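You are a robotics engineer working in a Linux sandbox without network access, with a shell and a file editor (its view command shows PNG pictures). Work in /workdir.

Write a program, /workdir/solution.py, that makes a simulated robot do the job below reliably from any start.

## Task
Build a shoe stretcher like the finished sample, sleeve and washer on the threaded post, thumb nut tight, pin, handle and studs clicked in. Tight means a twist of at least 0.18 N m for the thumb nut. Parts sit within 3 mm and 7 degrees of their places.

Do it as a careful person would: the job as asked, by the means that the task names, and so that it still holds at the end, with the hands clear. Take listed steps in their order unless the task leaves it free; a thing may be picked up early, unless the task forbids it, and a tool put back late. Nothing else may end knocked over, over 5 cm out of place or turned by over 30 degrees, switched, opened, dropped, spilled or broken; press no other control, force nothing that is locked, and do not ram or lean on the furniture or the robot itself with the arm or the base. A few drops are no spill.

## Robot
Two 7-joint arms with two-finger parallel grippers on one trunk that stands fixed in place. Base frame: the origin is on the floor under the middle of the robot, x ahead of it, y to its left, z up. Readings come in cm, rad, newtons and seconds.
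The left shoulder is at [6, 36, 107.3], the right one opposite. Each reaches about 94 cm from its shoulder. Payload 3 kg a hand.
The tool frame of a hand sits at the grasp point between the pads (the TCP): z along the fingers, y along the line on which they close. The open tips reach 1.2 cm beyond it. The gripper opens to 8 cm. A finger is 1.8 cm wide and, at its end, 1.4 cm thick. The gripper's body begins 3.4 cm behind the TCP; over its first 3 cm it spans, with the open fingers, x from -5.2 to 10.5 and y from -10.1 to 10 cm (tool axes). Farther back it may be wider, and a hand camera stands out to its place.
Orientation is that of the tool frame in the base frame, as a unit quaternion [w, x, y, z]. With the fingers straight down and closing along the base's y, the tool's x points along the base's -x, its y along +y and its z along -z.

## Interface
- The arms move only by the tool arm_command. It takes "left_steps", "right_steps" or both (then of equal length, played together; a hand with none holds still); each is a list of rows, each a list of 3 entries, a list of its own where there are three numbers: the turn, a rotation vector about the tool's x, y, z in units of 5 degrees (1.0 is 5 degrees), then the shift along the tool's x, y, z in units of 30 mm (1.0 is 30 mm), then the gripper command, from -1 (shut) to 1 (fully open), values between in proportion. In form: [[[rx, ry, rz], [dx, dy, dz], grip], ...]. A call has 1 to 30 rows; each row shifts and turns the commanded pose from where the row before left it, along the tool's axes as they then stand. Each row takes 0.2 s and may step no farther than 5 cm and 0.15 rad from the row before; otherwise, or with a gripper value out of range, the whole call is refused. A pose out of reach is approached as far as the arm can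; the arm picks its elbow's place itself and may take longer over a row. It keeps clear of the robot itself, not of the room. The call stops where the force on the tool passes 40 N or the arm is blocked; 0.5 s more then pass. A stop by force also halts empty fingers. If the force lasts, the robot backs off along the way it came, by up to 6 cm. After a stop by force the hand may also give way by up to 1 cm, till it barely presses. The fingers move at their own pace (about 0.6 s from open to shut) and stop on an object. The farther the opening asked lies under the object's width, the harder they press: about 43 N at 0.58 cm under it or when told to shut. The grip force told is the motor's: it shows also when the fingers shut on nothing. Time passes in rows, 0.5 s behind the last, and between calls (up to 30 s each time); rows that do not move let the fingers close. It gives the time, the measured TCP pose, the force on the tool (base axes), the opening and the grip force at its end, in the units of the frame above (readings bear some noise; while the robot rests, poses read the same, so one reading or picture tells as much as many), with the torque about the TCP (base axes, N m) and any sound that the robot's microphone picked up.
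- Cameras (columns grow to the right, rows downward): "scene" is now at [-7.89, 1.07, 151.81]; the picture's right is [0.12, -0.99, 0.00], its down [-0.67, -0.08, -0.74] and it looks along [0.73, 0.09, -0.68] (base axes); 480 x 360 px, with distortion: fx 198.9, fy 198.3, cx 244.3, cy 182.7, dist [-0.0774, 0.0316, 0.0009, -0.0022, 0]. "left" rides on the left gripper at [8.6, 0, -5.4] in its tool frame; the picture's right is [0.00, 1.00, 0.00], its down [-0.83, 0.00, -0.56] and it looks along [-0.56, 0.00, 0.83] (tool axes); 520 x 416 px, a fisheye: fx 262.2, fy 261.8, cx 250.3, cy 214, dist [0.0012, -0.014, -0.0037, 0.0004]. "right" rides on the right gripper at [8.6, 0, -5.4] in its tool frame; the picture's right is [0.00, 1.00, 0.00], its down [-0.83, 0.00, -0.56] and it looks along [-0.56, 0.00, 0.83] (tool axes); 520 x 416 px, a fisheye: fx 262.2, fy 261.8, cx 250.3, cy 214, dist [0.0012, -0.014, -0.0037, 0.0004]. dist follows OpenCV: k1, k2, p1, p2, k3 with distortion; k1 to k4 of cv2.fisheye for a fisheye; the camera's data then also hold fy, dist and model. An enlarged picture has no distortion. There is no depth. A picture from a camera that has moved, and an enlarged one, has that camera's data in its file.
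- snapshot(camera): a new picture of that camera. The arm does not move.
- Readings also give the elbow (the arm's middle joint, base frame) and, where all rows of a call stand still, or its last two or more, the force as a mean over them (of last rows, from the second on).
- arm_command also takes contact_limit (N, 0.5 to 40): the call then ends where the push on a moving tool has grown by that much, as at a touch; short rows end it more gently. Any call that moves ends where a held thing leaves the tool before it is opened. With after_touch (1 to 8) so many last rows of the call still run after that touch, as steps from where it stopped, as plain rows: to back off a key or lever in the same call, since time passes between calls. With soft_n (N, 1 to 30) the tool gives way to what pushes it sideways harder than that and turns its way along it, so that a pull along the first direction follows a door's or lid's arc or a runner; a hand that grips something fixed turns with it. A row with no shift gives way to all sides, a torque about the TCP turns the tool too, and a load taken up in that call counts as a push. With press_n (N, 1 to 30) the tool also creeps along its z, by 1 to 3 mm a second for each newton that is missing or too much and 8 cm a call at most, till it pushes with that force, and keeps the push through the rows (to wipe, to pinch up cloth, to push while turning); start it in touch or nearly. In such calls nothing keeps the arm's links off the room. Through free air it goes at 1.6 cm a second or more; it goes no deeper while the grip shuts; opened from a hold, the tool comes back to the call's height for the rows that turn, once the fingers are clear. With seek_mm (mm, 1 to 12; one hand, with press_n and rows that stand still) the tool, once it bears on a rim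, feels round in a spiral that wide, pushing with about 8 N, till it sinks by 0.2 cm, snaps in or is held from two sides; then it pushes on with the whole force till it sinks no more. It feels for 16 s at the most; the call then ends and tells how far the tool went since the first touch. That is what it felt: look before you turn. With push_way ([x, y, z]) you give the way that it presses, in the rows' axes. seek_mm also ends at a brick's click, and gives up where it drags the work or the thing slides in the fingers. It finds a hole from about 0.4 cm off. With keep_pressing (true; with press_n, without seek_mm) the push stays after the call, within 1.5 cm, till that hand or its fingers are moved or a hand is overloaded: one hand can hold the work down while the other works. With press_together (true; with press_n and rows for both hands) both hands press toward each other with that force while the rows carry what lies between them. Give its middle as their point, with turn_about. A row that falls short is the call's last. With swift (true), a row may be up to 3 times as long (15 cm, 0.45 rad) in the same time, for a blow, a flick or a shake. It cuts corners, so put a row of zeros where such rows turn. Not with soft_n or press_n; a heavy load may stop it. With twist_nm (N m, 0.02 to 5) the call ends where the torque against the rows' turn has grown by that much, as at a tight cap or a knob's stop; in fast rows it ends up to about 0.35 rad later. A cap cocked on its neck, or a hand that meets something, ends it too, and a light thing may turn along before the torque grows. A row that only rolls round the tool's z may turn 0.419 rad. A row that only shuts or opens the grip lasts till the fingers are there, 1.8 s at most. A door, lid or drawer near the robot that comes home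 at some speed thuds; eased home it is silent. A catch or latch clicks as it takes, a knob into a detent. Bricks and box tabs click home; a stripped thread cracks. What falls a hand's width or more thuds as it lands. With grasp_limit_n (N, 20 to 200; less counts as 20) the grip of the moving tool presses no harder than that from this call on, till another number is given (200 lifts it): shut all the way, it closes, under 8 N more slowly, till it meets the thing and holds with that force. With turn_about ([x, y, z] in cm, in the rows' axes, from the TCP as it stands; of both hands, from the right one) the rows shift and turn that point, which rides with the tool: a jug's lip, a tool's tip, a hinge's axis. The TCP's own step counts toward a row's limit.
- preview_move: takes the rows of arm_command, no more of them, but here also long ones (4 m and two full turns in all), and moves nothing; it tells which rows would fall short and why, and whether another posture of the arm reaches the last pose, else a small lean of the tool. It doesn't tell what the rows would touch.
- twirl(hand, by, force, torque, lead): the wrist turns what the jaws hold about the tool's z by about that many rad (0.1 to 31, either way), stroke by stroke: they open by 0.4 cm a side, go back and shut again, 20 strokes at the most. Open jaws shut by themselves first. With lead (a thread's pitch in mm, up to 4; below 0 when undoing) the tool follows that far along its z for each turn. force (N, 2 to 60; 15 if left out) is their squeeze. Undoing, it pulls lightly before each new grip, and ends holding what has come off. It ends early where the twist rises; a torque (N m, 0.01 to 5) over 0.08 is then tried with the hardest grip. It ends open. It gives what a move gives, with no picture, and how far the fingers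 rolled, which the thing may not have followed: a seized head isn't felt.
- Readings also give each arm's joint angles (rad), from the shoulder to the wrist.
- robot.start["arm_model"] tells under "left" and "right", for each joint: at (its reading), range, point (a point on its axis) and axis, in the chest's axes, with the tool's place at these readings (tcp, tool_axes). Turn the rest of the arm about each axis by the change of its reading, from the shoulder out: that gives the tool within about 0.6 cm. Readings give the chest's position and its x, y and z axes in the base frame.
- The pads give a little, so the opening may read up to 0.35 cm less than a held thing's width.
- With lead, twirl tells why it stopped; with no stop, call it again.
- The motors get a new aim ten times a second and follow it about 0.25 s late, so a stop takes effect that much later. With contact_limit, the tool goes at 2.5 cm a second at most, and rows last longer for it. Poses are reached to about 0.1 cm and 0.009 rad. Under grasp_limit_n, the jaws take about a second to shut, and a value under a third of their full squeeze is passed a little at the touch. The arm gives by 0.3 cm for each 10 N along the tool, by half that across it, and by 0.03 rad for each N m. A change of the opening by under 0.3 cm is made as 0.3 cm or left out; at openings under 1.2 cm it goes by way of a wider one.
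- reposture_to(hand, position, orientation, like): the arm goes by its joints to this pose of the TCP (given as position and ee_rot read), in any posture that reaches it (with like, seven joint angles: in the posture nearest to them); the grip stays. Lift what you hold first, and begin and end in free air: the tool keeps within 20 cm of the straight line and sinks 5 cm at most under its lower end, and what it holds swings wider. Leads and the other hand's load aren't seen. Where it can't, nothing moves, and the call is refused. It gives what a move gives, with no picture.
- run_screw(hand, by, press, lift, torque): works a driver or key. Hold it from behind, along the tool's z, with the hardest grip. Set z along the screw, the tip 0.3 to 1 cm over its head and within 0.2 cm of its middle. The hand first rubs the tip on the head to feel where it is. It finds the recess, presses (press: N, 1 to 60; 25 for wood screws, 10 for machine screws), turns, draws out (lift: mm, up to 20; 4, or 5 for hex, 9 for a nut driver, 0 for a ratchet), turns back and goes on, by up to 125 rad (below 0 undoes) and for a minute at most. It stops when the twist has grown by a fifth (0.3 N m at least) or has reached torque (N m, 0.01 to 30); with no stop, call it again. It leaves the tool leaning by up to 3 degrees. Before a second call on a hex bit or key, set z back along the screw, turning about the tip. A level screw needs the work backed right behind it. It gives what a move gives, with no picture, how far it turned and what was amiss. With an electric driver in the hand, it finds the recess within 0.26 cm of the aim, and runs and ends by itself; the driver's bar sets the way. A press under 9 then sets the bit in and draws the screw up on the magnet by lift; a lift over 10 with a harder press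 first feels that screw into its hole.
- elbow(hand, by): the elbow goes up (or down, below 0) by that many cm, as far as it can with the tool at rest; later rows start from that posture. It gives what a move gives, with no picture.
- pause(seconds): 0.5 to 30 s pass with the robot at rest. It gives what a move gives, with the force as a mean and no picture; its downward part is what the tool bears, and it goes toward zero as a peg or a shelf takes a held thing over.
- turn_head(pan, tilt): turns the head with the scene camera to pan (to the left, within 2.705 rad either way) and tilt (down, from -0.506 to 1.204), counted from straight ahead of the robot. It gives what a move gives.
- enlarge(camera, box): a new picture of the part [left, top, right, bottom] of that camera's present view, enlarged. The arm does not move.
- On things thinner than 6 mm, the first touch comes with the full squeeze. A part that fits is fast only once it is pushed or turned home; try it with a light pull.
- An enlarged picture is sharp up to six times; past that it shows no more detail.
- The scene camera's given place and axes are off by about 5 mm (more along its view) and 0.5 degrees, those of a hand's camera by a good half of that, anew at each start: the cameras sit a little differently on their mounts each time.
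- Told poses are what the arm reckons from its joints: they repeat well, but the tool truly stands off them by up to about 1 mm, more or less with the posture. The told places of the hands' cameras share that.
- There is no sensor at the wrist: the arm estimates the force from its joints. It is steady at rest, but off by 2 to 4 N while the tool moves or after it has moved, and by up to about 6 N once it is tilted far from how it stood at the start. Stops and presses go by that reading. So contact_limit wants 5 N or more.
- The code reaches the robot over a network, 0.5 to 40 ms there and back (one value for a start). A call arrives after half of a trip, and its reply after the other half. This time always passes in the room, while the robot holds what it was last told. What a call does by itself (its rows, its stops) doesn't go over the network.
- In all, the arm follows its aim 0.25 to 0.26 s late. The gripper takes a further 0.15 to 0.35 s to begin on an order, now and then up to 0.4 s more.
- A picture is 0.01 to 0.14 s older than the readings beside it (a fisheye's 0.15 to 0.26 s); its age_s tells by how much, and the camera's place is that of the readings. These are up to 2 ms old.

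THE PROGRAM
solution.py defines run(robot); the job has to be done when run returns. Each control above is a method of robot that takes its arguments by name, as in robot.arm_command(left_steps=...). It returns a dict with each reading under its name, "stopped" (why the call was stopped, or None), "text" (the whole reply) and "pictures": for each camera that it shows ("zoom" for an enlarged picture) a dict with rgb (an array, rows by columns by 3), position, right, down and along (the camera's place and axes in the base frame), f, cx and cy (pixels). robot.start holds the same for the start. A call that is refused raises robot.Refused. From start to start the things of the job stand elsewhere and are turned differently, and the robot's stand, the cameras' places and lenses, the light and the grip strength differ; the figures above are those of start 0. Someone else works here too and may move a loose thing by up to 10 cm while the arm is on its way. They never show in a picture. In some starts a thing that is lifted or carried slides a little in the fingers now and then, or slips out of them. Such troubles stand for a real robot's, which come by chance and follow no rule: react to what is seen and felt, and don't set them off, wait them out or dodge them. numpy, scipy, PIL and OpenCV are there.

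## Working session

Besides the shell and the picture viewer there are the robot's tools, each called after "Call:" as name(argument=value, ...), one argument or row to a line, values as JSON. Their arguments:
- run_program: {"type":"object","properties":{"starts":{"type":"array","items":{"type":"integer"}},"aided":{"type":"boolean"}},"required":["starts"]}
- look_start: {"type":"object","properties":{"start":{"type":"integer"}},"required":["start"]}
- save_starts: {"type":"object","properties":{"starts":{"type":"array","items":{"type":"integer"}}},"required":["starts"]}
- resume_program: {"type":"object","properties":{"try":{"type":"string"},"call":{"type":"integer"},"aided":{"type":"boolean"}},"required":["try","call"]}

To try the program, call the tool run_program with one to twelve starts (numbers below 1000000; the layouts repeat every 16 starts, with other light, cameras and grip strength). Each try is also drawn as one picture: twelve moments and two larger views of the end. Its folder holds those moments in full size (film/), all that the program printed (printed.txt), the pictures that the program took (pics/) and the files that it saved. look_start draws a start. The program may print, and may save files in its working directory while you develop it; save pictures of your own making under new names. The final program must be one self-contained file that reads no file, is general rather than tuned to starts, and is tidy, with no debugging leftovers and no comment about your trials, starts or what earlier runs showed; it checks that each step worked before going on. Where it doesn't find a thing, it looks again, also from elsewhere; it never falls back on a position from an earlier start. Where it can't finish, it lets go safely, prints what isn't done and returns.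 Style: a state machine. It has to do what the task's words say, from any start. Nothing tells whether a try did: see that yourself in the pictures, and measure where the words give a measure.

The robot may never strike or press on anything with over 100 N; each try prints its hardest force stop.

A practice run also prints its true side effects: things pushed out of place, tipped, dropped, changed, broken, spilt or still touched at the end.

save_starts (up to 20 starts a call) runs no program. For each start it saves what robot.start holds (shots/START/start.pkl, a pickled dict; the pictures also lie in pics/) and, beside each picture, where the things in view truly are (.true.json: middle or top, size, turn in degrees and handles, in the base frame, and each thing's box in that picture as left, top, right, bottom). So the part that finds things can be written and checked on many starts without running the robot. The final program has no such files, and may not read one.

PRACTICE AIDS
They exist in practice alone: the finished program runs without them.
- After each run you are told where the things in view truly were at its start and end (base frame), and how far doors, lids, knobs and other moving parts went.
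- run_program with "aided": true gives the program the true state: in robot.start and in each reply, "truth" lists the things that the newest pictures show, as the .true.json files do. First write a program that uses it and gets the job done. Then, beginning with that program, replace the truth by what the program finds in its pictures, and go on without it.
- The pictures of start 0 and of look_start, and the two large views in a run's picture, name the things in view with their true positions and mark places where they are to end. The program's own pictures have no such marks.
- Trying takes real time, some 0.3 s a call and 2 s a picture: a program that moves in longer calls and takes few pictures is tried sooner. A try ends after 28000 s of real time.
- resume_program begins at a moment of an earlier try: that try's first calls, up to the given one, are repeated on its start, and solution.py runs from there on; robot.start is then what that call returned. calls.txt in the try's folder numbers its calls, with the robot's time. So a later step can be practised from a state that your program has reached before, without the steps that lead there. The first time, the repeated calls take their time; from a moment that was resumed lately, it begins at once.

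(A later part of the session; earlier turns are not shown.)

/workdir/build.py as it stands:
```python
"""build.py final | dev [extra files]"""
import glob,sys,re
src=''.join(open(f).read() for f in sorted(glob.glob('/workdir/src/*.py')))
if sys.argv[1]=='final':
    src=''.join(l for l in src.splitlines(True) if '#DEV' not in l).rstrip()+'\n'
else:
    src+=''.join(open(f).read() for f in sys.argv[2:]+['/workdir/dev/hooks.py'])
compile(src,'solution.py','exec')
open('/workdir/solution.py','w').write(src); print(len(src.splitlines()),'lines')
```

```bash
cd /workdir && cat src/60_planner.py dev/mock.py dev/core.py
```

```text
# ---------------------------------------------------------------- planning

# One thing taken and put: to a pose on the table, or with no goal to its seat.
Move = namedtuple("Move", "name arm grasp origin goal")

ROOMY, TIGHT = 1.4, 0.45   # how much wider than a thing the fingers may open
EXTRA_MOVE = 6.0


def strain(arm, tools):
    """How hard it is for an arm to reach each of the poses; endless where it cannot."""
    postures, ease = arm.chain.solve(tools)
    wrists = tools[:, :3, 3] - 21 * tools[:, :3, 2]
    other_hand = arm.parking[:2, 3] * (1, -1)
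    room = np.minimum(np.linalg.norm(tools[:, :2, 3] - other_hand, axis=1),
                      np.linalg.norm(wrists[:, :2] - other_hand, axis=1))
    cost = 8 * np.maximum(0.3 - ease, 0) + 0.1 * np.abs(postures[:, 6] + 0.4)
    cost += 0.03 * np.maximum(65 - room, 0)
    return np.where((ease > 0.04) & (room > 28), cost, np.inf)


def can_fasten(kind, tools, seats):
    """Whether a part that is held so at these seats can be fastened in the same grip."""
    true = np.abs(wrap(np.arctan2(seats[..., 1, 0], seats[..., 0, 0]), 2 * np.pi / kind.turns)) < 0.01
    return true & (tools[..., 2, 2] < (-0.99 if kind.fastening == "thread" else -0.68))


class Planner:
    """Chooses arms, grasps and places. Costs are arrays over arm, grasp and place."""

    def __init__(self, bench, arms):
        self.bench, self.arms = bench, arms
        self.site = None

    @staticmethod
    def costs(arms, kind, holds, places, bodies, margin=0.0):
        """What it costs to have a hand in each grasp on a thing at each of the places."""
        size = len(holds), len(places)
        tools = (places @ np.array([hold.tool for hold in holds])[:, None]).reshape(-1, 4, 4)
        widths = np.repeat([hold.width for hold in holds], len(places))
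        fits = [not touches(apply(hold.tool, HAND_POINTS), [(kind.shape, SAME)], 0.3).any()
                for hold in holds]
        free = np.flatnonzero(np.repeat(fits, len(places))
                              & (np.abs(tools[:, 2, 1]) < 0.3) & (tools[:, 2, 2] < -0.2))
        free = free[~fingers_clash(tools[free], widths[free] + TIGHT, bodies, margin=margin)]
        free = free[~clashes(spread(tools[free], HAND_POINTS), bodies, 0.7 + 3 * margin)]
        result = np.full((len(arms), len(tools)), np.inf)
        if len(free):
            cramped = fingers_clash(tools[free], widths[free] + ROOMY, bodies, room=0.2)
            camera_height = unit(CAMERA_MOUNT[:3, 3]) @ tools[free, 2, :3].T
            cost = cramped + np.arccos(np.minimum(-tools[free, 2, 2], 1))
            cost += 4 * np.maximum(0.5 - camera_height, 0)
            result[:, free] = [cost + strain(arm, tools[free]) for arm in arms]
        return result.reshape(len(arms), *size)

    def pick_costs(self, name):
        kind = KINDS[name]
        costs = self.costs(self.arms, kind, kind.grasps, self.bench.place_of(name) @ kind.alike,
                           self.bench.bodies(name))
        idle = [apart(arm.pose, arm.parking)[0] < 3 for arm in self.arms]
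        return costs + np.add.outer(0.4 * np.array(idle), [hold.cost for hold in kind.grasps])[..., None]

    def seat_costs(self, name, site, others, arms=None, holds=None, margin=0.0):
        """The poses in the frame's axes in which a part may be put on, and their costs."""
        kind, arms, holds = KINDS[name], arms or self.arms, holds or KINDS[name].grasps
        turns = AROUND if kind.fastening else kind.alike
        bodies = others + placed(site, assembly(name))

        def costs_at(distance):
            return self.costs(arms, kind, holds, site @ kind.before_seat(distance) @ turns, bodies, margin)

        costs = costs_at(0.0)
        seats = pose(kind.seat) @ turns
        firm = can_fasten(kind, seats @ np.array([hold.tool for hold in holds])[:, None], seats)
        if kind.fastening == "thread":
            costs = np.where(firm, np.max([np.roll(costs, k, 2) for k in range(7)], 0), np.inf)
        elif kind.way[2]:
            costs = np.minimum(costs, costs_at(kind.loose) + 0.5)
        else:
            costs = np.maximum(costs, costs_at(kind.entry + 1.0))
        if kind.fastening == "click":
            costs = costs + 3.0 * ~firm
        return seats, costs

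    def seat_for(self, name, arm):
        """The best of the poses in which the part that an arm holds may be put on."""
        hold = Grasp(inverse(arm.hold.pose), arm.gap, 0.0, False)
        seats, costs = self.seat_costs(name, self.bench.lying["frame"], self.bench.bodies(name, "frame"),
                                       [arm], [hold], margin=-0.12)
        if not np.isfinite(costs.min()):
            raise Setback(f"the {name} cannot be put on as it is held")
        return seats[costs.argmin()]

    def goal_costs(self, name, site, others):
        if name == "frame":
            return self.costs(self.arms, KINDS[name], KINDS[name].grasps, site[None], others)
        return self.seat_costs(name, site, others)[1]

    def in_the_way(self, name, site):
        """The loose parts that lie where a thing has to go."""
        kind = KINDS[name]
        track = [SAME] if name == "frame" else [
            kind.before_seat(distance) for distance in np.linspace(0, kind.entry + 1.0, 4)]
        points = spread(site @ np.array(track), kind.shape.points[::4]).reshape(-1, 3)
        later = list(KINDS)[list(KINDS).index(name) + 1:]
        return [other for other in later if other in self.bench.lying
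                and touches(points, [(KINDS[other].shape, self.bench.lying[other])], 0.8).any()]

    def spots(self, step):
        """Points all over the known part of the table."""
        (x0, y0), (x1, y1) = self.bench.extent
        return apply(self.bench.lying["sample"], box(np.arange(x0, x1, step), np.arange(y0, y1, 2), [0]))

    def on_table(self, clouds):
        local = apply(inverse(self.bench.lying["sample"]), clouds)[..., :2]
        return in_box(local, *self.bench.extent).all(-1)

    def overreach(self, points):
        """How far the points lie beyond the easy reach of both arms."""
        return sum(np.maximum(np.linalg.norm((points - arm.chain.shoulder)[..., :2], axis=-1) - 74, 0)
                   for arm in self.arms)

    def other_sites(self, count):
        """Promising poses for the frame, with room for the whole stretcher."""
        bench, here = self.bench, self.bench.lying["frame"]
        yaws = yaw_of(bench.lying["sample"]) + np.radians([0, 8, -8, 180])
        sites = np.array([flat(*point, yaw) for point in self.spots(1.0) for yaw in yaws])
        sites = sites[self.on_table(spread(sites, box((-4, 4), (-19, 7), [0])))]
        zones = spread(sites, WORK_ZONE)
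        free = ~clashes(zones, bench.bodies("frame", *PARTS), 0.6)
        sites, zones = sites[free], zones[free]
        rough = (0.5 * self.overreach(sites[:, :3, 3]) + 0.1 * self.overreach(zones.mean(1))
                 + 0.05 * np.linalg.norm((sites - here)[:, :3, 3], axis=1)
                 + 2.0 * np.linalg.norm((sites - here)[:, :3, 0], axis=1))
        for name in PARTS.keys() & bench.lying.keys():
            rough += 2.0 * clashes(zones, [(PARTS[name].shape, bench.lying[name])], 0.6)
        sites = sites[np.argsort(rough)]
        return distinct(sites, np.hstack([sites[:, :2, 3] * (2, 1), 8 * sites[:, :2, 0]]), 5.0, count)

    def choose_site(self):
        """Leaves the frame where it is, unless the job is much easier with it elsewhere."""
        bench, here = self.bench, self.bench.lying["frame"]
        fixed = bench.bodies("frame", *PARTS)
        picks = {name: self.pick_costs(name).min(2) for name in ("frame", *PARTS) if name in bench.lying}

        def effort(site, enough):
            total, blockers = 0.0, set()
            for name in list(picks)[site is here:]:
                put = self.goal_costs(name, site, fixed).min(2)
                relay = picks[name].min() + put.min() + EXTRA_MOVE * (1 if KINDS[name].landings else 50)
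                total += min((picks[name] + put).min(), relay, put.min() + 50, 300)
                blockers.update(self.in_the_way(name, site))
                if total > enough:
                    break
            return total + EXTRA_MOVE * len(blockers)

        self.site, least = None, effort(here, np.inf)
        note("site here %.1f" % least)  #DEV
        if least > 2 * EXTRA_MOVE + 2.0 * len(picks):
            for site in self.other_sites(10):
                extra = 2 * EXTRA_MOVE + 2 * apart(here, site)[1]
                total = extra + effort(site, least - extra)
                note("site", site[:2, 3], round(np.degrees(yaw_of(site))), "%.1f" % total)  #DEV
                if total < least:
                    self.site, least = site, total

    def frame_goal(self):
        return self.bench.lying["frame"] if self.site is None else self.site

    def move_for(self, name, picks, puts, goal):
        """The cheapest move, from the costs of picking and those of putting by arm and grasp."""
        total = picks + puts[..., None]
        arm, hold, alike = np.unravel_index(total.argmin(), total.shape)
        if not np.isfinite(total.min()):
            return None
        kind = KINDS[name]
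        note("plan", name, self.arms[arm].side, "grasp", hold, "cost %.1f" % total.min(), "to", goal if goal is None else goal[0][:3, 3])  #DEV
        return Move(name, self.arms[arm], kind.grasps[hold],
                    self.bench.place_of(name) @ kind.alike[alike], goal)

    def direct(self, name):
        """The move that brings a thing straight to where it belongs."""
        site = self.frame_goal()
        puts = self.goal_costs(name, site, self.bench.bodies(name, "frame")).min(2)
        return self.move_for(name, self.pick_costs(name), puts, (site, site) if name == "frame" else None)

    def regrip(self, name):
        """The move that takes a part where it sits on the frame, to bring it home."""
        kind, bench = KINDS[name], self.bench
        seats, puts = self.seat_costs(name, bench.lying["frame"], bench.bodies("frame"))
        true = np.arange(0, len(seats), len(seats) // kind.turns)
        ends = [min(true, key=lambda k, T=T: apart(T, seats[k])[1])
                for T in bench.fitted[name] @ kind.alike]
        return self.move_for(name, self.pick_costs(name) + puts[..., ends], np.zeros(puts.shape[:2]), None)

    def free_spots(self, name, near, count):
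        """Free places on the table for a part, out of the stretcher's way."""
        site, room = self.frame_goal(), min(KINDS[name].shape.radius, 4.0) + 1.5
        spots = self.spots(2.0)
        clouds = spots[:, None] + lathe([(room * share, 1.1) for share in (0.15, 0.45, 0.75, 1)])
        spots = spots[self.on_table(clouds)
                      & ~clashes(clouds, self.bench.bodies(name) + [(WORK_ROOM, site)], 0.8)]
        detour = np.linalg.norm(spots - near, axis=1) + np.linalg.norm(spots - site[:3, 3], axis=1) / 2
        spots = spots[np.argsort(self.overreach(spots) + 0.2 * detour)]
        return distinct(spots, spots, 5.0, count)

    def landings(self, name, near, arms, holds):
        """Ways to lay a part down: for each its two poses, what it costs to put it
        so, and what it then costs to bring it to its seat."""
        kind, bench, site = KINDS[name], self.bench, self.frame_goal()
        others = bench.bodies(name)
        later = self.goal_costs(name, site, bench.bodies("frame", *PARTS)).min(2)
        later += [hold.cost for hold in kind.grasps]
        for spot, (let_go, resting) in itertools.product(self.free_spots(name, near, 8), kind.landings):
            centred = pose(-apply(resting, kind.shape.middle) * (1, 1, 0))
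            moves = pose(spot) @ AROUND[:12 // kind.turns if resting[2, 2] > 0.99 else 12] @ centred
            outlines = spread(moves @ resting, kind.shape.points[::4]) * (1, 1, 0) + Z * (TABLE + 1.1)
            moves = moves[self.on_table(outlines) & ~clashes(outlines, others + [(WORK_ROOM, site)], 1.0)]
            if len(moves):
                def costs_of(T, arms, holds):
                    places = ((moves @ T)[:, None] @ kind.alike).reshape(-1, 4, 4)
                    costs = self.costs(arms, kind, holds, places, others)
                    return costs.reshape(len(arms), len(holds), len(moves), -1)

                puts = costs_of(let_go, arms, holds)
                onward = (costs_of(resting, self.arms, kind.grasps).min(3) + later[..., None]).min((0, 1))
                for k, j in np.ndindex(puts.shape[2:]):
                    poses = tuple(moves[k] @ T @ kind.alike[j] for T in (let_go, resting))
                    yield poses, puts[:, :, k, j], onward[k] + 0.02 * np.linalg.norm(spot - near)

    def aside(self, name):
        """The move that lays a part down where it can be taken better."""
        picks = self.pick_costs(name)
        if not np.isfinite(picks.min()):
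            return None
        near = self.bench.place_of(name)[:3, 3]
        best = min(self.landings(name, near, self.arms, KINDS[name].grasps), default=None,
                   key=lambda way: (picks.min(2) + way[1]).min() + way[2])
        return best and self.move_for(name, picks, best[1] + best[2], best[0])

    def neighbours(self, name):
        """The loose parts close to a thing or to where it has to go."""
        kind, bench = KINDS[name], self.bench
        ends = np.array([bench.place_of(name), self.frame_goal() @ pose(kind.seat or (0, 0, 0))])
        points = spread(ends, kind.shape.points[::4]).reshape(-1, 3)
        gaps = {other: np.linalg.norm(points - bench.lying[other][:3, 3], axis=1).min()
                for other in PARTS if other != name and other in bench.lying}
        return sorted((other for other in gaps if gaps[other] < 8), key=gaps.get)

    def next_move(self, part):
        """The move that best helps to put a part on, or None."""
        if part in self.bench.fitted and self.site is None:
            return self.regrip(part)
        name = part if self.site is None else "frame"
        blockers = self.in_the_way(name, self.frame_goal())
        move = None if blockers else self.direct(name) or (self.aside(name) if name == part else None)
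        return move or next(filter(None, map(self.aside, blockers or self.neighbours(name))), None)

"""Kinematic mock: perfect sight, no physics. mock.py [-v] layouts (>=16: jittered)"""
exec(open('/workdir/dev/core.py').read())
V='-v' in sys.argv; OUT=[]
np.set_printoptions(precision=1)
def note(*a):
    if V and not str(a[0]).startswith(('==','  ','CHECK')): print(*a)
    if a[0]=='plan': OUT.append('%s:%s%d%s(%s)'%(a[1].replace('right ','R').replace('left ','L')[:5],a[2][0].upper(),a[4],'' if a[7] is None else '>%.0f,%.0f'%tuple(a[7][:2]),a[5][5:]))
    if a[0]=='SETBACK': OUT.append('!!'+str(a[1]))
    if str(a[0]).startswith('site here'): OUT.append(a[0])
def show(*a): pass
NAMES={'stretcher frame':'frame','finished sample stretcher':'sample','peg block':'peg block','rest block':'rest block','bridge plate':'bridge','left toe half':'left toe','right toe half':'right toe','stretcher heel':'heel','thumb nut':'nut','stretcher handle':'handle'}
def world(s):
    W={}
    for f in glob.glob('/workdir/shots/%d/pics/*.true.json'%s):
        for t in json.load(open(f))['things']:
            n=NAMES.get(t['name'],'sleeve' if 'sleeve' in t['name'] else None)
            if 'lock pin' in t['name']: W.setdefault('peg block',flat(*t['centre'][:2],76,np.radians(t['yaw']))@pose((2,0,0)))
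            if not n: continue
            R=turn(Z*np.radians(t['yaw']))@(turn(X*np.radians(t['tilt'])) if n=='handle' else SAME)
            T=pose(t['centre'])@R@pose(-KINDS[n].shape.middle)
            T[2,3]={'bridge':77.2,'handle':76.8 if t['tilt']>45 else 81.2}.get(n,76); W[n]=T
    if 'sample' not in W: W['sample']=pose({8:(91,14.5,76),10:(71,9.5,76)}[s])
    if s==9: W['handle']=pose((68.24,-11.05,78.24),Rotation.from_matrix([[-.04,.56,-.83],[-.87,-.43,-.24],[-.49,.71,.5]]).as_matrix())
    for n,k in(('washer',0),('pin',0),('right stud',0),('left stud',1)): W[n]=W['peg block']@HOMES[n][k][1]
    return W
def jitter(s):
    r=np.random.default_rng(s); W=world(s%16); d=np.array([r.choice([61,66,71,76,81,86,91])-W['sample'][0,3],r.choice([5,10,15,20,25])+4.5-W['sample'][1,3],0])
    W={n:pose(d)@T for n,T in W.items()}; B=Bench(); B.lying=W; B.measure_extent(); P=Planner(B,[])
    for n in('frame','sleeve','nut','heel','left toe','right toe','handle'):
        if n=='handle' and W[n][2,3]>77: continue
        for i in range(30):
            c=apply(W[n],KINDS[n].shape.middle); a=r.uniform(-3,3) if n in('heel','handle','nut') else r.uniform(-.15,.15)+np.pi*(n=='frame')*(r.random()<.2)
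            T=pose((*r.uniform(-6,6,2),0))@about(c,Z*a)@W[n]; p=apply(T,KINDS[n].shape.points)
            if P.on_table(p[None])[0] and not touches(p,B.bodies(n),1.5).any(): W[n]=T; break
    return W
class Robot:
    class Refused(Exception): pass
    def __init__(s,k):
        s.start=pickle.load(open('/workdir/shots/%d/start.pkl'%(k%16),'rb')); s.W=world(k) if k<16 else jitter(k); s.t=0; s.bad=set()
    def arm_command(s,**k):
        j=s.job; a=j.arms[0] if 'left_steps' in k else j.arms[1]; T=a.pose; q=a.joints; rows=k[a.side+'_steps']; path=[]
        for r,d,g in rows:
            assert np.linalg.norm(d)*3<5 and np.radians(np.linalg.norm(r)*5)<(.419 if np.abs(r[:2]+d).max()<1e-6 else .15),(r,d)
            T=T@pose(np.array(d)*3)@turn(np.radians(r)*5); path.append(T)
        path=np.array(path)
        for P in path[::-1][::4][::-1]:
            (q,),(e,)=a.chain.solve([P],[q])
            if e<0: s.bad.add('reach %s %s'%(a.side,j.move and j.move.name))
        oth=[(KINDS[n].shape,P) for n,P in s.W.items() if not(j.move and n==j.move.name)]+[(BACKDROP,s.W['sample'])]
        if clashes(spread(path,HAND_POINTS),oth,.2).any(): s.bad.add('HAND %s'%(j.move and j.move.name))
        if fingers_clash(path,np.full(len(path),a.gap),oth,margin=-.1).any(): s.bad.add('FINGER %s'%(j.move and j.move.name))
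        s.t+=.5+.2*len(rows); x,y,z,w=Rotation.from_matrix(T[:3,:3]).as_quat(); gap=(g+1)*4 if g>-1 else j.move.grasp.width
        if a.hold: s.W[j.move.name]=T@a.hold.pose
        return {a.side+'_position':T[:3,3],a.side+'_ee_rot':[w,x,y,z],a.side+'_joint angles':q,a.side+'_finger_gap':gap,'stopped':None,'text':'heard: snap' if 'press_n' in k else ''}
Arm.calibrate=lambda s:None
Arm.snapshot=lambda s:Picture(s.robot.start['pictures'][s.side])
Arm.zoom=lambda s,*a,**k:None
Search.__init__=lambda s,b,a:s.__dict__.update(bench=b,W=a[0].robot.W)
def _find(s,n,bar,last=None): s.bench.lying[n]=s.W[n]; return True
Search.find=_find
def _loc(s,n,e,p,u=None):
    s.arm.robot.W[n]=e
    return e
Job.locate=_loc; Job.look_in_hand=lambda s,d:None
Job.locate_frame=lambda s,p,v:setattr(s,'frame',s.bench.lying['frame'])
def _snug(s): s.spin(); return len(s.twists)>1
Job.snug=_snug
import io
for k in [int(a) for a in sys.argv[1:] if a[0]!='-']:
    R=Robot(k); R.job=Job(R); OUT.clear(); t=time.time()
    with contextlib.redirect_stdout(sys.stdout if V else io.StringIO()): R.job.run()
    o=[x for i,x in enumerate(OUT) if x not in OUT[:i]]
    if '-q' in sys.argv: o=[x for x in o if '>' in x or '!' in x or 'site' in x]
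    print(k,'TODO %s'%R.job.todo[:1] if R.job.todo else 'ok','%.0fs cpu %.0f'%(R.t,time.time()-t),R.bad or '',' '.join(o),flush=True)
import glob,pickle,json,sys,os,time
for _f in sorted(glob.glob('/workdir/src/*.py')): exec(compile(open(_f).read(),_f,'exec'))
def draw(pic,bodies,others=(),im=None,k=1,col=(0,255,0)):
    if im is None: im=cv2.resize(pic.rgb[...,::-1].astype(np.uint8),None,fx=k,fy=k,interpolation=cv2.INTER_CUBIC)
    o=Outline(pic,bodies,others,spacing=4/k)
    for u in o.pixels:
        x,y=np.round((u+0.5)*k-0.5).astype(int); im[y,x]=col
        if k>1: im[y:y+2,x:x+2]=col
    return im
def tile(ims,cols,size,out='/workdir/pics/m.png'):
    ims=[cv2.resize(i,None,fx=size/max(i.shape[:2]),fy=size/max(i.shape[:2]),interpolation=cv2.INTER_AREA) for i in ims]
    H=max(i.shape[0] for i in ims); W=max(i.shape[1] for i in ims)
    M=np.zeros(((len(ims)+cols-1)//cols*H,cols*W,3),np.uint8)
    for i,im in enumerate(ims): M[i//cols*H:i//cols*H+im.shape[0],i%cols*W:i%cols*W+im.shape[1]]=im
    cv2.imwrite(out,M)
np.set_printoptions(precision=3,suppress=True,linewidth=170)
```

```bash
cd /workdir && cat src/80_job.py
```

```text
# ---------------------------------------------------------------- the job

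ATTEMPTS = 12                 # moves and searches allowed for one part
SURVEY_SHIFTS = ((0, 0, 0), (-5, -9, -3), (-2, 8, 3), (-9, 0, 2))
# Where to try next, along the tool's x and y, when a part lands on a rim.
NUDGES = ((0, 0), (0.17, 0), (-0.17, 0), (0, 0.16), (0, -0.16), (0.33, 0), (-0.33, 0),
          (0.18, 0.16), (-0.18, -0.16), (0.18, -0.16), (-0.18, 0.16))
TIGHT_TWIST, LEAST_TWIST = 0.27, 0.21


class Job:
    """The state machine. Each state is a method that returns the next one."""

    def __init__(self, robot):
        readings = dict(robot.start)
        self.arms = [Arm(robot, side, readings) for side in ("left", "right")]
        self.bench = Bench()
        self.planner = Planner(self.bench, self.arms)
        self.todo, self.attempts = list(PARTS), 0
        self.shifts = itertools.cycle(SURVEY_SHIFTS)
        self.move = None       # the move under way
        self.frame = None      # the frame's pose as the working hand last saw it
        self.seat = None       # where in the frame's axes the held part is to go
        self.twists, self.nut_tight = [], False

    def run(self):
        state = self.begin
        while state:
            note("==", state.__name__)  #DEV
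            try:
                state = state()
            except Setback as setback:
                print(f"{state.__name__}: {setback}")
                note("SETBACK", setback)  #DEV
                self.attempts += 1
                state = self.recover if self.attempts < ATTEMPTS else self.finish

    # ---- states

    def begin(self):
        for arm in self.arms:
            arm.calibrate()
        return self.find_sample

    def find_sample(self):
        """Looks from high up for the sample, which tells where the work lies."""
        self.work_with(self.arms[0])
        for y, x in itertools.product((18, 32, 4), (60, 46, 72)):
            self.arm.travel(pose((x, y, TABLE + 32)) @ DOWN, [])
            if Search(self.bench, [self.arm]).find("sample", 0.72):
                return self.survey
        raise Setback("the sample is not to be seen")

    def survey(self):
        """Looks over the table with both hands, each time from other places."""
        bench, shift = self.bench, next(self.shifts)
        for arm in sorted(self.arms, key=lambda arm: arm is not self.arm):
            x, y, z = bench.lying["sample"][:3, 3] + (-14, -1.5 if arm.side == "left" else -45.5, 24)
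            arm.opening = WIDEST
            arm.travel(pose(np.add((min(x, 76), y, z), shift)) @ DOWN, bench.bodies())
            if not arm.calibrated:
                arm.calibrate()
        missing = Search(bench, self.arms).renew()
        needed = KINDS if bench.extent is None and self.attempts < 2 else ("frame", self.todo[0])
        if lacking := [name for name in missing if name in needed]:
            raise Setback("not found: " + ", ".join(lacking))
        if bench.extent is None:
            bench.measure_extent()
            self.planner.choose_site()
        return self.choose

    def choose(self):
        self.attempts += 1
        if not self.todo or self.attempts > ATTEMPTS:
            return self.finish
        part = self.todo[0]
        if part not in self.bench.lying and part not in self.bench.fitted:
            return self.survey
        move = self.planner.next_move(part)
        if move is None:
            self.planner.choose_site()
            move = self.planner.next_move(part)
        if move is None:
            raise Setback(f"there is no way to put the {part} on")
        self.move = move
        self.work_with(move.arm)
        return self.fetch

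    def fetch(self):
        """Looks closely at a thing and takes hold of it."""
        name, arm, grasp, expected, goal = self.move
        bench, points = self.bench, apply(expected, KINDS[name].shape.points[::3])
        arm.opening = self.free_opening(expected @ grasp.tool, grasp.width)
        pictures = self.observe(arm.lifted(expected @ grasp.tool, points[:, 2].max() + 0.8), points)
        if name in bench.fitted:
            self.locate_frame(pictures, points.mean(0))
        seen = self.locate(name, expected, pictures)
        if apart(seen @ grasp.tool, expected @ grasp.tool)[0] > 0.8:
            return self.choose
        self.move = self.move._replace(origin=seen)
        self.take(seen)
        if name in bench.fitted:
            self.seat = nearest(pose(self.kind.seat) @ self.kind.alike, bench.fitted[name])
            return self.insert if self.kind.way[2] else self.slide
        return self.present if goal is None else self.set_down

    def set_down(self):
        let_go, resting = self.move.goal
        self.put(let_go)
        self.bench.lying[self.move.name] = resting
        if self.move.name == "frame":
            self.planner.site = None
        self.locate(self.move.name, resting, [self.arm.zoom(apply(resting, self.kind.shape.corners))])
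        return self.choose

    def present(self):
        """Brings the held part to the frame and looks closely at both."""
        kind, arm = self.kind, self.arm
        self.frame = self.bench.lying["frame"]
        self.seat = self.planner.seat_for(self.move.name, arm)
        entrance = self.frame @ kind.before_seat(kind.entry / 2)
        hover = arm.lifted(self.tool_at(kind.entry + 1.0), TABLE + 0.4)
        self.locate_frame(self.observe(hover, self.frame_points(entrance, 4.5)), entrance[:3, 3])
        self.look_in_hand(0.03)
        return self.insert if kind.way[2] else self.slide

    def insert(self):
        """Lowers the held part onto its pegs or into its hole."""
        kind, arm = self.kind, self.arm
        self.bench.fit(self.move.name, self.seat)
        for nudge in NUDGES:
            aside = pose(nudge @ np.array([np.cross(Z, arm.pose[:3, 1]), arm.pose[:3, 1]]))
            arm.settle(aside @ self.tool_at(min(self.way_left, kind.entry + 0.25)))
            depth = self.free_depth()
            note("  aligned", (inverse(self.frame @ self.seat) @ arm.pose @ arm.hold.pose)[:3, 3], "depth %.2f" % depth)  #DEV
            arm.feel(aside @ self.tool_at(depth - 0.05))
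            note("  down", (inverse(self.frame @ self.seat) @ arm.pose @ arm.hold.pose)[:3, 3], arm.force)  #DEV
            if self.way_left < kind.loose + 0.1:
                if kind.fastening and can_fasten(kind, arm.pose, self.seat):
                    return self.tighten if kind.fastening == "thread" else self.press
                return self.release
            arm.move(raised(arm.pose, 0.35), step=0.3)
            self.look_in_hand(0.03)
        raise Setback(f"the {self.move.name} does not go on")

    def slide(self):
        """Pushes the held part along the rail up to the stop, just above the table."""
        arm = self.arm
        self.bench.fit(self.move.name, self.seat)
        arm.settle(raised(self.tool_at(min(self.way_left, self.kind.entry + 0.4)), 0.05))
        for lift in (0.05, 0.15, -0.02):
            arm.feel(raised(self.tool_at(-0.25), lift), step=0.35)
            note("  slid", (inverse(self.frame @ self.seat) @ arm.pose @ arm.hold.pose)[:3, 3], arm.force)  #DEV
            if self.way_left < 0.05:
                return self.release
        raise Setback(f"the {self.move.name} does not slide home")

    def press(self):
        """Presses the held part in till it clicks."""
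        for force in (16, 25):
            self.arm.bear_down(force, *[self.arm.pose] * 8)
            note("  pressed", force, "%.2f" % self.way_left, self.arm.force)  #DEV
            if self.fastened:
                break
        self.arm.let_up()
        return self.release if self.fastened else self.push

    def push(self):
        """Pushes a part in with shut fingertips, where it slid in the grip."""
        arm = self.arm
        self.let_go()
        arm.grip(0)
        tip = (0.85 * np.clip(-8 * arm.pose[2, 0], -1, 1), 0, 1.2)
        top = apply(self.frame @ self.seat, Z * (self.kind.shape.high[2] - 0.1))
        target = pose(top - apply(arm.pose, tip)) @ arm.pose
        arm.settle(raised(target, min(arm.pose[2, 3] - target[2, 3], 1.5)))
        arm.feel(target)
        arm.bear_down(29, *[arm.pose] * 10)
        arm.let_up()
        arm.move(arm.lifted(arm.pose, CLEAR))
        return self.check

    def tighten(self):
        """Runs the nut down by half turns, pressing so that the frame stays put."""
        arm, start = self.arm, self.arm.pose
        heights = []
        while not self.nut_tight:
            heights.append(self.way_left)
            note("  nut left %.2f" % self.way_left, "frame", self.frame[:3, 3], "%.1f" % np.degrees(yaw_of(self.frame)), "tcp", arm.pose[:3, 3])  #DEV
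            if len(heights) > 24 or (len(heights) > 5 and heights[-6] - heights[-1] < 0.1):
                raise Setback("the nut does not go down")
            self.nut_tight = self.snug() if heights[-1] < 0.17 else self.spin()
            arm.let_up()
            if not self.nut_tight:
                self.grip_nut_anew(start)
        return self.release

    def release(self):
        self.let_go()
        return self.check if self.fastened else self.choose

    def check(self):
        """Sees whether the part sits where it belongs."""
        name, kind = self.move.name, self.kind
        expected = self.frame @ self.seat
        pictures = [self.arm.zoom(self.frame_points(expected @ pose(kind.shape.middle), 6.0))]
        self.locate_frame(pictures, expected[:3, 3])
        expected = self.frame @ self.seat
        seen = self.locate(name, expected, pictures, kind.leeway(
            expected, 0.04 + 0.2 * np.abs(kind.way), (0.7, 0.7, 12 if name == "nut" else 2), self.frame))
        left = kind.way_left(inverse(self.frame) @ seen)
        askew = apart(seen, expected)[1] if kind.turns < 12 else angle_between(seen[:3, 2], Z)
        note("CHECK", name, "left %.2f askew %.1f" % (left, np.degrees(askew)), self.fastened)  #DEV
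        if left < 0.2 and askew < np.radians(5.5) and self.fastened:
            self.bench.fit(name, self.seat)
            self.todo.remove(name)
            self.attempts = 0
            for arm in self.arms:
                arm.heard = ""
        return self.choose

    def recover(self):
        self.free_hand()
        return self.survey if "sample" in self.bench.lying else self.find_sample

    def finish(self):
        with contextlib.suppress(Setback):
            self.free_hand()
        for arm in sorted(self.arms, key=lambda arm: arm is not self.arm):
            with contextlib.suppress(Setback):
                arm.travel(arm.parking, self.bench.bodies())
        print("Not done: " + ", ".join(self.todo) if self.todo else "The shoe stretcher is built.")

    # ---- the move under way

    @property
    def kind(self):
        return KINDS[self.move.name]

    @property
    def way_left(self):
        return self.kind.way_left(inverse(self.frame) @ self.arm.pose @ self.arm.hold.pose)

    @property
    def fastened(self):
        if self.kind.fastening == "click":
            return any(word in arm.heard for arm in self.arms for word in ("snap", "click"))
        return self.kind.fastening is None or self.nut_tight

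    def tool_at(self, distance):
        """The tool's pose that has the held part at a distance before its seat."""
        return (self.frame @ pose(np.multiply(self.kind.way, distance)) @ self.seat
                @ inverse(self.arm.hold.pose))

    def free_depth(self):
        """How near to its seat the fingers can bring the held part."""
        depths = np.linspace(0, self.kind.loose, 7)
        blocked = fingers_clash(np.array([self.tool_at(depth - 0.1) for depth in depths]),
                                np.full(7, self.arm.gap + TIGHT), self.bench.bodies(self.move.name))
        return depths[min(blocked.sum(), 6)]

    def free_opening(self, tool, width):
        """The widest useful opening for which the fingers have room."""
        openings = width + np.array([TIGHT, 0.7, 1.0, ROOMY])
        blocked = fingers_clash(np.array([raised(tool, 0.15)] * 4), openings + 0.3,
                                self.bench.bodies(self.move.name))
        return min(openings[max(3 - blocked.sum(), 0)], WIDEST)

    # ---- looking

    def frame_points(self, place, reach):
        """Points on the frame and its parts near a place."""
        points = np.vstack([apply(T, shape.points[::3])
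                            for shape, T in placed(self.frame, self.bench.group("frame"))])
        return points[np.linalg.norm(points[:, :2] - place[:2, 3], axis=1) < reach]

    def vantage(self, hover, points):
        """A pose near another from which the camera sees the points well, at a new angle."""
        arm, middle = self.arm, points.mean(0)
        tools = np.array([pose(shift) @ arm.lifted(hover, CLEAR)
                          for shift in lathe([(3, 0), (6, 0), (9, 0)], sides=8)])
        tools = tools[np.isfinite(strain(arm, tools))
                      & ~clashes(spread(tools, HAND_POINTS), self.bench.bodies(), 2.0)]

        def worth(T):
            picture = arm.aim(arm.lens, T)
            sight = picture.camera[:3, 3] - middle
            parallax = angle_between(sight, (hover @ arm.mount)[:3, 3] - middle)
            return shown(picture, points[::3], []) ** 2 * (min(parallax, 0.7) + unit(sight)[2])

        return max(tools, key=worth, default=arm.lifted(hover, CLEAR))

    def observe(self, hover, points):
        """Goes to a pose by way of a second view, with a picture of the points from each."""
        pictures = []
        for T in (self.vantage(hover, points), hover):
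            self.arm.travel(T, self.bench.bodies(self.move.name if self.arm.hold else None))
            pictures.append(self.arm.zoom(points))
        return pictures

    def locate(self, name, expected, pictures, usual=None):
        """Finds a thing near where it is expected, and notes it on the bench."""
        bench, kind = self.bench, KINDS[name]
        sights = [(picture, bench.group(name), picture.hand + bench.bodies(name)) for picture in pictures]
        if usual is None:
            usual = (kind.leeway(expected, 0.2, 3) if name in bench.fitted
                     else kind.resting_leeway(expected, 0.3, 0.1))
        fit = best_fit(sights, expected, apply(expected, kind.shape.middle), usual,
                       kind.leeway(expected, 0.6, min(7, 30 / kind.shape.radius)))
        note("  see", name, "sup %.2f seen %.2f" % (fit.support, fit.seen), fit.pose[:3, 3], "moved", (fit.pose - expected)[:3, 3], np.degrees(rotvec(fit.pose @ inverse(expected))).round(1))  #DEV
        show("see_" + name, sights, fit.pose)  #DEV
        if fit.support < 0.52:
            bench.unfit(name, expected)
            raise Setback(f"the {name} is not where it was expected")
        if name in bench.fitted:
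            bench.fit(name, inverse(self.frame) @ fit.pose)
        else:
            bench.record(name, fit.pose, expected)
        return fit.pose

    def locate_frame(self, pictures, pivot):
        """Finds the frame, with the parts that are done, near where it last was."""
        bench, kind, expected = self.bench, KINDS["frame"], self.bench.lying["frame"]
        others = bench.bodies("frame", self.move.name)
        if self.move.name in bench.fitted:
            others.append((self.kind.shape, bench.place_of(self.move.name)))
        sights = [(picture, assembly(self.todo[0]), picture.hand + picture.load + others)
                  for picture in pictures]
        guess = expected if len(pictures) > 1 else self.frame
        rise = 0.1 if len(pictures) > 1 else 0.01
        fit = best_fit(sights, guess, pivot, kind.leeway(guess, (0.25, 0.25, rise), (0.15, 0.15, 1.5)),
                       kind.leeway(guess, (0.9, 0.9, rise), (0.15, 0.15, 7)))
        note("  frame sup %.2f seen %.2f" % (fit.support, fit.seen), fit.pose[:3, 3], "moved", (fit.pose - guess)[:3, 3], np.degrees(rotvec(fit.pose @ inverse(guess))).round(1))  #DEV
        show("frame", sights, fit.pose)  #DEV
        if fit.support < 0.48:
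            raise Setback("the frame is not where it was")
        self.frame = fit.pose
        bench.lying["frame"] = flat(*fit.pose[:2, 3], TABLE, yaw_of(fit.pose))

    def look_in_hand(self, doubt):
        """Sees how the held thing sits in the fingers; it may have slid."""
        arm, kind, hold = self.arm, self.kind, self.arm.hold
        picture = arm.zoom(apply(arm.pose @ hold.pose, kind.shape.corners), margin=16)
        tool, guess = picture.tool, picture.tool @ hold.pose
        sights = [(picture, hold.group, picture.hand + self.bench.bodies(self.move.name))]
        fit = best_fit(sights, guess, apply(tool, Z * PAD_MIDDLE),
                       kind.leeway(guess, (doubt, doubt, 0.03), 20 * doubt, tool),
                       kind.leeway(guess, (0.35, 0.08, 0.35), (2, 8, 3), tool))
        note("  in hand sup %.2f seen %.2f" % (fit.support, fit.seen), "moved", (inverse(tool) @ fit.pose - hold.pose)[:3, 3], np.degrees(rotvec(inverse(tool) @ fit.pose @ inverse(hold.pose))).round(1), "gap", arm.gap)  #DEV
        show("hand", sights, fit.pose)  #DEV
        if fit.support < 0.42:
            raise Setback(f"the {self.move.name} does not sit in the fingers as it should")
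        hold.pose = inverse(tool) @ fit.pose

    # ---- handling

    def work_with(self, arm):
        """Gets the other arm out of the way."""
        for other in self.arms:
            if other is not arm and apart(other.pose, other.parking)[0] > 3:
                other.travel(other.parking, self.bench.bodies())
        self.arm = arm

    def take(self, place):
        """Comes down on a thing and grips it."""
        arm, grasp = self.arm, self.move.grasp
        tool = place @ grasp.tool
        arm.settle(raised(tool, arm.pose[2, 3] - tool[2, 3]), 0.08)
        arm.feel(raised(tool, -0.15 * grasp.shallow), step=0.15 if grasp.shallow else 0.3)
        if arm.pose[2, 3] > tool[2, 3] + 0.3:
            raise Setback(f"the fingers met something above the {self.move.name}")
        self.close_on(place)
        self.look_in_hand(0.08)

    def close_on(self, place):
        """Shuts the fingers, which centre the thing and square it between them."""
        arm, grasp = self.arm, self.move.grasp
        arm.grip(0)
        if not -0.55 < arm.gap - grasp.width < 0.4 or arm.gap < 0.15:
            raise Setback(f"the fingers did not close on the {self.move.name}")
        off = inverse(arm.pose) @ place @ grasp.tool
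        note("  closed, off", off[:3, 3], "gap", arm.gap, "of", grasp.width)  #DEV
        arm.hold = Hold(self.bench.group(self.move.name), pose(off[:3, 3] * (1, 0, 1))
                        @ turn(rotvec(off) * Y) @ inverse(grasp.tool), arm.gap)

    def put(self, place):
        """Sets the held thing down gently and lets go."""
        arm = self.arm
        above = max(TABLE + 3.0 - apply(place, self.kind.shape.corners)[:, 2].min(), 1.0)
        arm.travel(raised(place, above) @ inverse(arm.hold.pose), self.bench.bodies(self.move.name))
        with contextlib.suppress(Setback):
            self.look_in_hand(0.03)
        tool = place @ inverse(arm.hold.pose)
        arm.settle(raised(tool, above - 0.4))
        arm.feel(raised(tool, -0.05), step=0.2)
        self.let_go()

    def let_go(self):
        """Opens the fingers as far as there is room and draws the hand up."""
        arm = self.arm
        arm.hold = None
        arm.grip(self.free_opening(arm.pose, arm.gap + 0.08))
        arm.move(arm.lifted(arm.pose, CLEAR), step=1.2)

    def free_hand(self):
        """Empties the working hand safely and raises it."""
        arm = self.arm
        if arm.hold:
            name, origin = self.move.name, self.move.origin
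            engaged = name in self.bench.fitted and self.way_left < self.kind.entry - 0.3
            if not engaged and apart(arm.pose @ arm.hold.pose, origin)[0] > 0.5:
                self.bench.unfit(name, origin)
                self.put(origin)
        if arm.opening == 0:
            self.let_go()
        arm.move(arm.lifted(arm.pose, CLEAR), step=1.2)

    # ---- the nut

    def spin(self):
        """Turns the nut quickly by half a turn, while it is still well above its seat."""
        arm = self.arm
        arm.bear_down(16, *[arm.pose] * 3)
        arm.bear_down(16, arm.pose @ turn(Z * np.pi / 2), arm.pose @ turn(Z * np.pi),
                      spin=0.15, twist_nm=0.3)
        self.twists.append(arm.torque[2])
        note("  spun", arm.torque, arm.force, arm.pose[:3, 3])  #DEV
        return False

    def snug(self):
        """Turns the nut in small steps by up to half a turn; tells whether it is tight.
        One reading of the twist is too rough, so the last few are set against the earlier ones."""
        arm, turned, twist, yaw = self.arm, 0.0, 0.0, yaw_of(self.frame)
        arm.bear_down(26, *[arm.pose] * 3)
        while turned < np.pi - 0.1:
            step = np.radians(15 if twist < 0.08 else 7.5)
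            arm.bear_down(26, arm.pose @ turn(Z * step), spin=0.07)
            turned += step
            self.twists.append(arm.torque[2])
            twist = np.mean(self.twists[-4:]) - np.median(self.twists[:-8] or [0.0])
            note("  twist %.2f mean %.2f" % (arm.torque[2], twist), arm.force, arm.pose[:3, 3], arm.gap)  #DEV
            if twist > TIGHT_TWIST:
                return True
            if twist > 0.08:
                self.locate_frame([arm.zoom(self.frame_points(self.frame, 7.0))], self.frame[:3, 3])
                if abs(wrap(yaw_of(self.frame) - yaw)) > np.radians(5):
                    if twist < LEAST_TWIST:
                        raise Setback("the frame turns along with the nut")
                    return True
        return False

    def grip_nut_anew(self, start):
        """Opens, rolls the hand back, sees how far down the nut is and grips it again."""
        arm, grasp = self.arm, self.move.grasp
        arm.feel(pose((*start[:2, 3], arm.pose[2, 3]), arm.pose[:3, :3]))
        arm.hold = None
        arm.grip(grasp.width + ROOMY)
        back = wrap(yaw_of(start @ inverse(arm.pose)) - np.pi / 2) + np.pi / 2
        arm.move(arm.pose @ turn(-Z * back / 2), arm.pose @ turn(-Z * back), spin=0.4)
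        pictures = [arm.zoom(self.frame_points(self.frame, 3.5))]
        self.locate_frame(pictures, self.frame[:3, 3])
        felt = inverse(self.frame) @ arm.pose @ inverse(grasp.tool)
        expected = self.frame @ flat(0, 0, felt[2, 3], yaw_of(felt))
        seen = self.locate("nut", expected, pictures, freedom((0.02, 0.02, 0.2), (0.3, 0.3, 10)))
        height = max(seen[2, 3], self.frame[2, 3] + self.kind.seat[2]) + grasp.tool[2, 3]
        arm.settle(pose((*seen[:2, 3], height), start[:3, :3]), 0.12)
        self.close_on(pose(seen[:3, 3], (arm.pose @ inverse(grasp.tool))[:3, :3]))


def run(robot):
    Job(robot).run()
```

```bash
cd /workdir && cp solution.py dev/old_solution.py && sed -i "s/10:(71,9.5,76)}/10:(71,9.5,76),11:(71,29.5,76)}/" dev/mock.py && python3 build.py dev && (nohup python3 dev/mock.py -q 11 12 13 14 15 > /tmp/mock1.txt 2>&1 &)
```

```text
2087 lines
```

Call:
run_program(
  starts=[1,4,5,7],
  aided=true,
)

```text
start 1: the program ran to its end; ended at 504 s after 445 calls; force stops 0; side effects: none; picture: runs/020_start1/film.png
truly, at the start (base frame, cm): stretcher frame middle [71.3, -7.8, 78.4], turned -6.0 degrees; spreader sleeve middle [63.2, 5.6, 77.3], turned 151.0 degrees; left toe half middle [69.7, 13.2, 77.4], turned 7.0 degrees; right toe half middle [78.1, 16.5, 77.4], turned -11.0 degrees; bridge plate middle [68.1, -34.7, 77.4], turned -99.0 degrees; washer middle [62.6, -23.4, 79.0], turned -88.0 degrees; stretcher heel middle [78.2, -45.6, 78.0], turned -160.0 degrees; thumb nut middle [68.1, -45.7, 76.7], turned -159.0 degrees; lock pin middle [62.2, -10.2, 78.0], turned -88.0 degrees; stretcher handle middle [78.6, -21.5, 76.7], turned 5.0 degrees; pressure stud middle [61.9, -0.7, 78.4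], turned -88.0 degrees; pressure stud middle [62.0, -5.4, 78.4], turned -88.0 degrees; peg block middle [62.3, -12.2, 77.4], turned -88.0 degrees; finished sample stretcher middle [86.0, 5.0, 78.8], turned 0.0 degrees; rest block middle [68.1, -34.7, 76.6], turned -99.0 degrees
truly, at the end (base frame, cm): stretcher frame middle [71.4, -7.9, 78.4], turned -9.0 degrees; spreader sleeve middle [72.6, -1.1, 77.6], turned 133.0 degrees; left toe half middle [71.4, 3.3, 77.7], turned -10.0 degrees; right toe half middle [75.0, 2.7, 77.7], turned -9.0 degrees; bridge plate middle [72.5, -0.9, 79.3], turned 171.0 degrees; washer middle [72.5, -1.0, 79.6], turned -99.0 degrees; stretcher heel middle [78.2, -45.6, 78.0], turned -160.0 degrees; thumb nut middle [72.5, -1.0, 80.9], turned 173.0 degrees; lock pin middle [62.2, -10.2, 78.0], turned -88.0 degrees; stretcher handle middle [78.6, -21.5, 76.7], turned 5.0 degrees; pressure stud middle [61.9, -0.7, 78.4], turned -88.0 degrees; pressure stud middle [62.0, -5.4, 78.4], turned -88.0 degrees
truly, parts that move: stapler arm turns from 0 (shut) to 9 (open) degrees: -0 at the start, -0 to -0 on the way, -0 at the end
present: the frame is not where it was
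present: the frame is not where it was
present: the frame is not where it was
present: the frame is not where it was
present: the frame is not where it was
tighten: the frame is not where it was
Not done: nut, heel, pin, handle, right stud, left stud
[445 504s] real 766 s, cpu 101 s

start 4: the program ran to its end; ended at 873 s after 737 calls; force stops 0; side effects: none; picture: runs/020_start4/film.png
truly, at the start (base frame, cm): stretcher frame middle [69.7, -12.4, 78.4], turned 4.0 degrees; spreader sleeve middle [68.6, 11.3, 77.3], turned 90.0 degrees; left toe half middle [61.7, 20.3, 77.4], turned -15.0 degrees; right toe half middle [70.8, 19.8, 77.4], turned 7.0 degrees; bridge plate middle [56.4, -26.5, 77.4], turned -109.0 degrees; washer middle [59.8, -15.7, 79.0], turned -81.0 degrees; stretcher heel middle [63.8, -45.0, 78.0], turned -35.0 degrees; thumb nut middle [64.0, -30.1, 76.7], turned -176.0 degrees; lock pin middle [57.7, -2.7, 78.0], turned -81.0 degrees; stretcher handle middle [74.0, -15.6, 76.7], turned 85.0 degrees; pressure stud middle [56.2, 6.7, 78.4], turned -81.0 degrees; pressure stud middle [57.0, 2.1, 78.4], turned -81.0 degrees; rest block middle [56.4, -26.5, 76.6], turned -109.0 degrees; peg block middle [58.0, -4.6, 77.4], turned -81.0 degrees; finished sample stretcher middle [81.0, 10.0, 78.8], turned 0.0 degrees
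truly, at the end (base frame, cm): stretcher frame middle [68.9, -11.6, 78.4], turned -7.0 degrees; spreader sleeve middle [69.7, -4.8, 77.6], turned 123.0 degrees; left toe half middle [68.4, -0.5, 77.7], turned -6.0 degrees; right toe half middle [72.0, -0.9, 77.7], turned -7.0 degrees; bridge plate middle [69.7, -4.7, 79.3], turned 171.0 degrees; stretcher heel middle [68.2, -17.1, 78.0], turned -8.0 degrees; thumb nut middle [69.7, -4.7, 80.4], turned 128.0 degrees; lock pin middle [68.2, -17.1, 79.3], turned -98.0 degrees; stretcher handle middle [67.6, -22.2, 79.1], turned 172.0 degrees; pressure stud middle [57.0, 6.4, 78.4], turned -80.0 degrees; pressure stud middle [57.6, 1.8, 78.4], turned -83.0 degrees
truly, parts that move: stapler arm turns from 0 (shut) to 9 (open) degrees: -0 at the start, -0 to -0 on the way, -0 at the end
present: the frame is not where it was
insert: the washer does not go on
fetch: the frame is not where it was
fetch: the frame is not where it was
fetch: the frame is not where it was
fetch: the pin is not where it was expected
present: the frame is not where it was
choose: there is no way to put the right stud on
choose: there is no way to put the right stud on
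choose: there is no way to put the right stud on
choose: there is no way to put the right stud on
choose: there is no way to put the right stud on
Not done: right stud, left stud
[737 873s] real 1472 s, cpu 153 s

start 5: the program ran to its end; ended at 389 s after 401 calls; force stops 0; side effects: none; picture: runs/020_start5/film.png
truly, at the start (base frame, cm): stretcher frame middle [44.6, 9.3, 78.4], turned -3.0 degrees; spreader sleeve middle [53.8, 22.5, 77.3], turned -74.0 degrees; left toe half middle [41.9, 33.8, 77.4], turned -19.0 degrees; right toe half middle [52.6, 32.1, 77.4], turned -13.0 degrees; bridge plate middle [36.9, -10.4, 77.4], turned -105.0 degrees; washer middle [36.1, -3.5, 79.0], turned -94.0 degrees; stretcher heel middle [41.5, -28.0, 78.0], turned 22.0 degrees; thumb nut middle [43.0, -17.5, 76.7], turned 50.0 degrees; lock pin middle [37.1, 9.7, 78.0], turned -94.0 degrees; stretcher handle middle [50.6, -11.5, 76.7], turned 1.0 degrees; pressure stud middle [37.8, 19.1, 78.4], turned -94.0 degrees; pressure stud middle [37.4, 14.4, 78.4], turned -94.0 degrees; rest block middle [36.9, -10.4, 76.6], turned -105.0 degrees; shoe box lid middle [75.1, -14.9, 99.8], turned -90.0 degrees; empty size 38 shoe box middle [75.1, -14.9, 98.3], turned -90.0 degrees; finished sample stretcher middle [61.0, 25.0, 78.8], turned 0.0 degrees
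truly, at the end (base frame, cm): stretcher frame middle [44.6, 8.9, 78.4], turned -2.0 degrees; spreader sleeve middle [44.8, 15.9, 77.6], turned -52.0 degrees; left toe half middle [43.2, 20.0, 77.7], turned -2.0 degrees; right toe half middle [46.8, 19.9, 77.7], turned 0.0 degrees; bridge plate middle [37.0, -9.7, 78.7], turned 76.0 degrees; washer middle [36.1, -3.5, 79.0], turned -94.0 degrees; stretcher heel middle [41.5, -28.0, 78.0], turned 22.0 degrees; thumb nut middle [43.0, -17.5, 76.7], turned 50.0 degrees; lock pin middle [37.1, 9.7, 78.0], turned -94.0 degrees; stretcher handle middle [50.6, -11.5, 76.7], turned 1.0 degrees; pressure stud middle [37.8, 19.1, 78.4], turned -94.0 degrees; pressure stud middle [37.4, 14.4, 78.4], turned -94.0 degrees; leather pump box lid middle [75.0, -55.1, 82.9], turned -93.0 degrees
truly, parts that move: stapler arm turns from 0 (shut) to 9 (open) degrees: -0 at the start, -0 to -0 on the way, -0 at the end
present: the frame is not where it was
present: the frame is not where it was
present: the frame is not where it was
fetch: the fingers did not close on the bridge
survey: not found: bridge
survey: not found: bridge
survey: not found: bridge
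survey: not found: bridge
survey: not found: bridge
survey: not found: bridge
Not done: bridge, washer, nut, heel, pin, handle, right stud, left stud
[401 389s] real 641 s, cpu 81 s

start 7: the program ran to its end; ended at 501 s after 458 calls; force stops 0; side effects: none; picture: runs/020_start7/film.png
truly, at the start (base frame, cm): stretcher frame middle [76.9, 3.0, 78.4], turned -4.0 degrees; spreader sleeve middle [70.4, 0.8, 77.3], turned -152.0 degrees; left toe half middle [62.9, 22.4, 77.4], turned -12.0 degrees; right toe half middle [75.9, 24.7, 77.4], turned -4.0 degrees; bridge plate middle [69.7, -15.0, 77.4], turned -72.0 degrees; washer middle [63.2, -13.2, 79.0], turned -90.0 degrees; stretcher heel middle [72.2, -25.8, 78.0], turned -42.0 degrees; thumb nut middle [71.3, -34.7, 76.7], turned -31.0 degrees; lock pin middle [63.2, 0.0, 78.0], turned -90.0 degrees; stretcher handle middle [68.7, -8.0, 76.7], turned 92.0 degrees; pressure stud middle [63.2, 9.5, 78.4], turned -90.0 degrees; pressure stud middle [63.2, 4.8, 78.4], turned -90.0 degrees; rest block middle [69.7, -15.0, 76.6], turned -72.0 degrees; peg block middle [63.2, -2.0, 77.4], turned -90.0 degrees; finished sample stretcher middle [86.0, 15.0, 78.8], turned 0.0 degrees; shoe box lid middle [100.1, -24.9, 99.8], turned -90.0 degrees
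truly, at the end (base frame, cm): stretcher frame middle [76.8, 2.8, 78.4], turned -6.0 degrees; spreader sleeve middle [77.6, 9.6, 77.6], turned 167.0 degrees; left toe half middle [76.1, 13.9, 77.7], turned -5.0 degrees; right toe half middle [79.7, 13.7, 77.7], turned -4.0 degrees; bridge plate middle [70.1, -15.5, 77.4], turned -73.0 degrees; washer middle [63.2, -13.2, 79.0], turned -90.0 degrees; stretcher heel middle [72.2, -25.8, 78.0], turned -42.0 degrees; thumb nut middle [71.3, -34.7, 76.7], turned -31.0 degrees; lock pin middle [63.2, 0.0, 78.0], turned -90.0 degrees; stretcher handle middle [68.7, -7.9, 76.7], turned 92.0 degrees; pressure stud middle [63.2, 9.5, 78.4], turned -90.0 degrees; pressure stud middle [63.2, 4.8, 78.4], turned -90.0 degrees
truly, parts that move: stapler arm turns from 0 (shut) to 9 (open) degrees: -0 at the start, -0 to -0 on the way, -0 at the end
survey: not found: peg block, right stud, left stud, pin, washer
present: the part left the fingers
fetch: the bridge is not where it was expected
fetch: the handle is not where it was expected
fetch: the fingers met something above the bridge
present: the frame is not where it was
present: the frame is not where it was
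present: the frame is not where it was
Not done: bridge, washer, nut, heel, pin, handle, right stud, left stud
[458 501s] real 855 s, cpu 168 s
```

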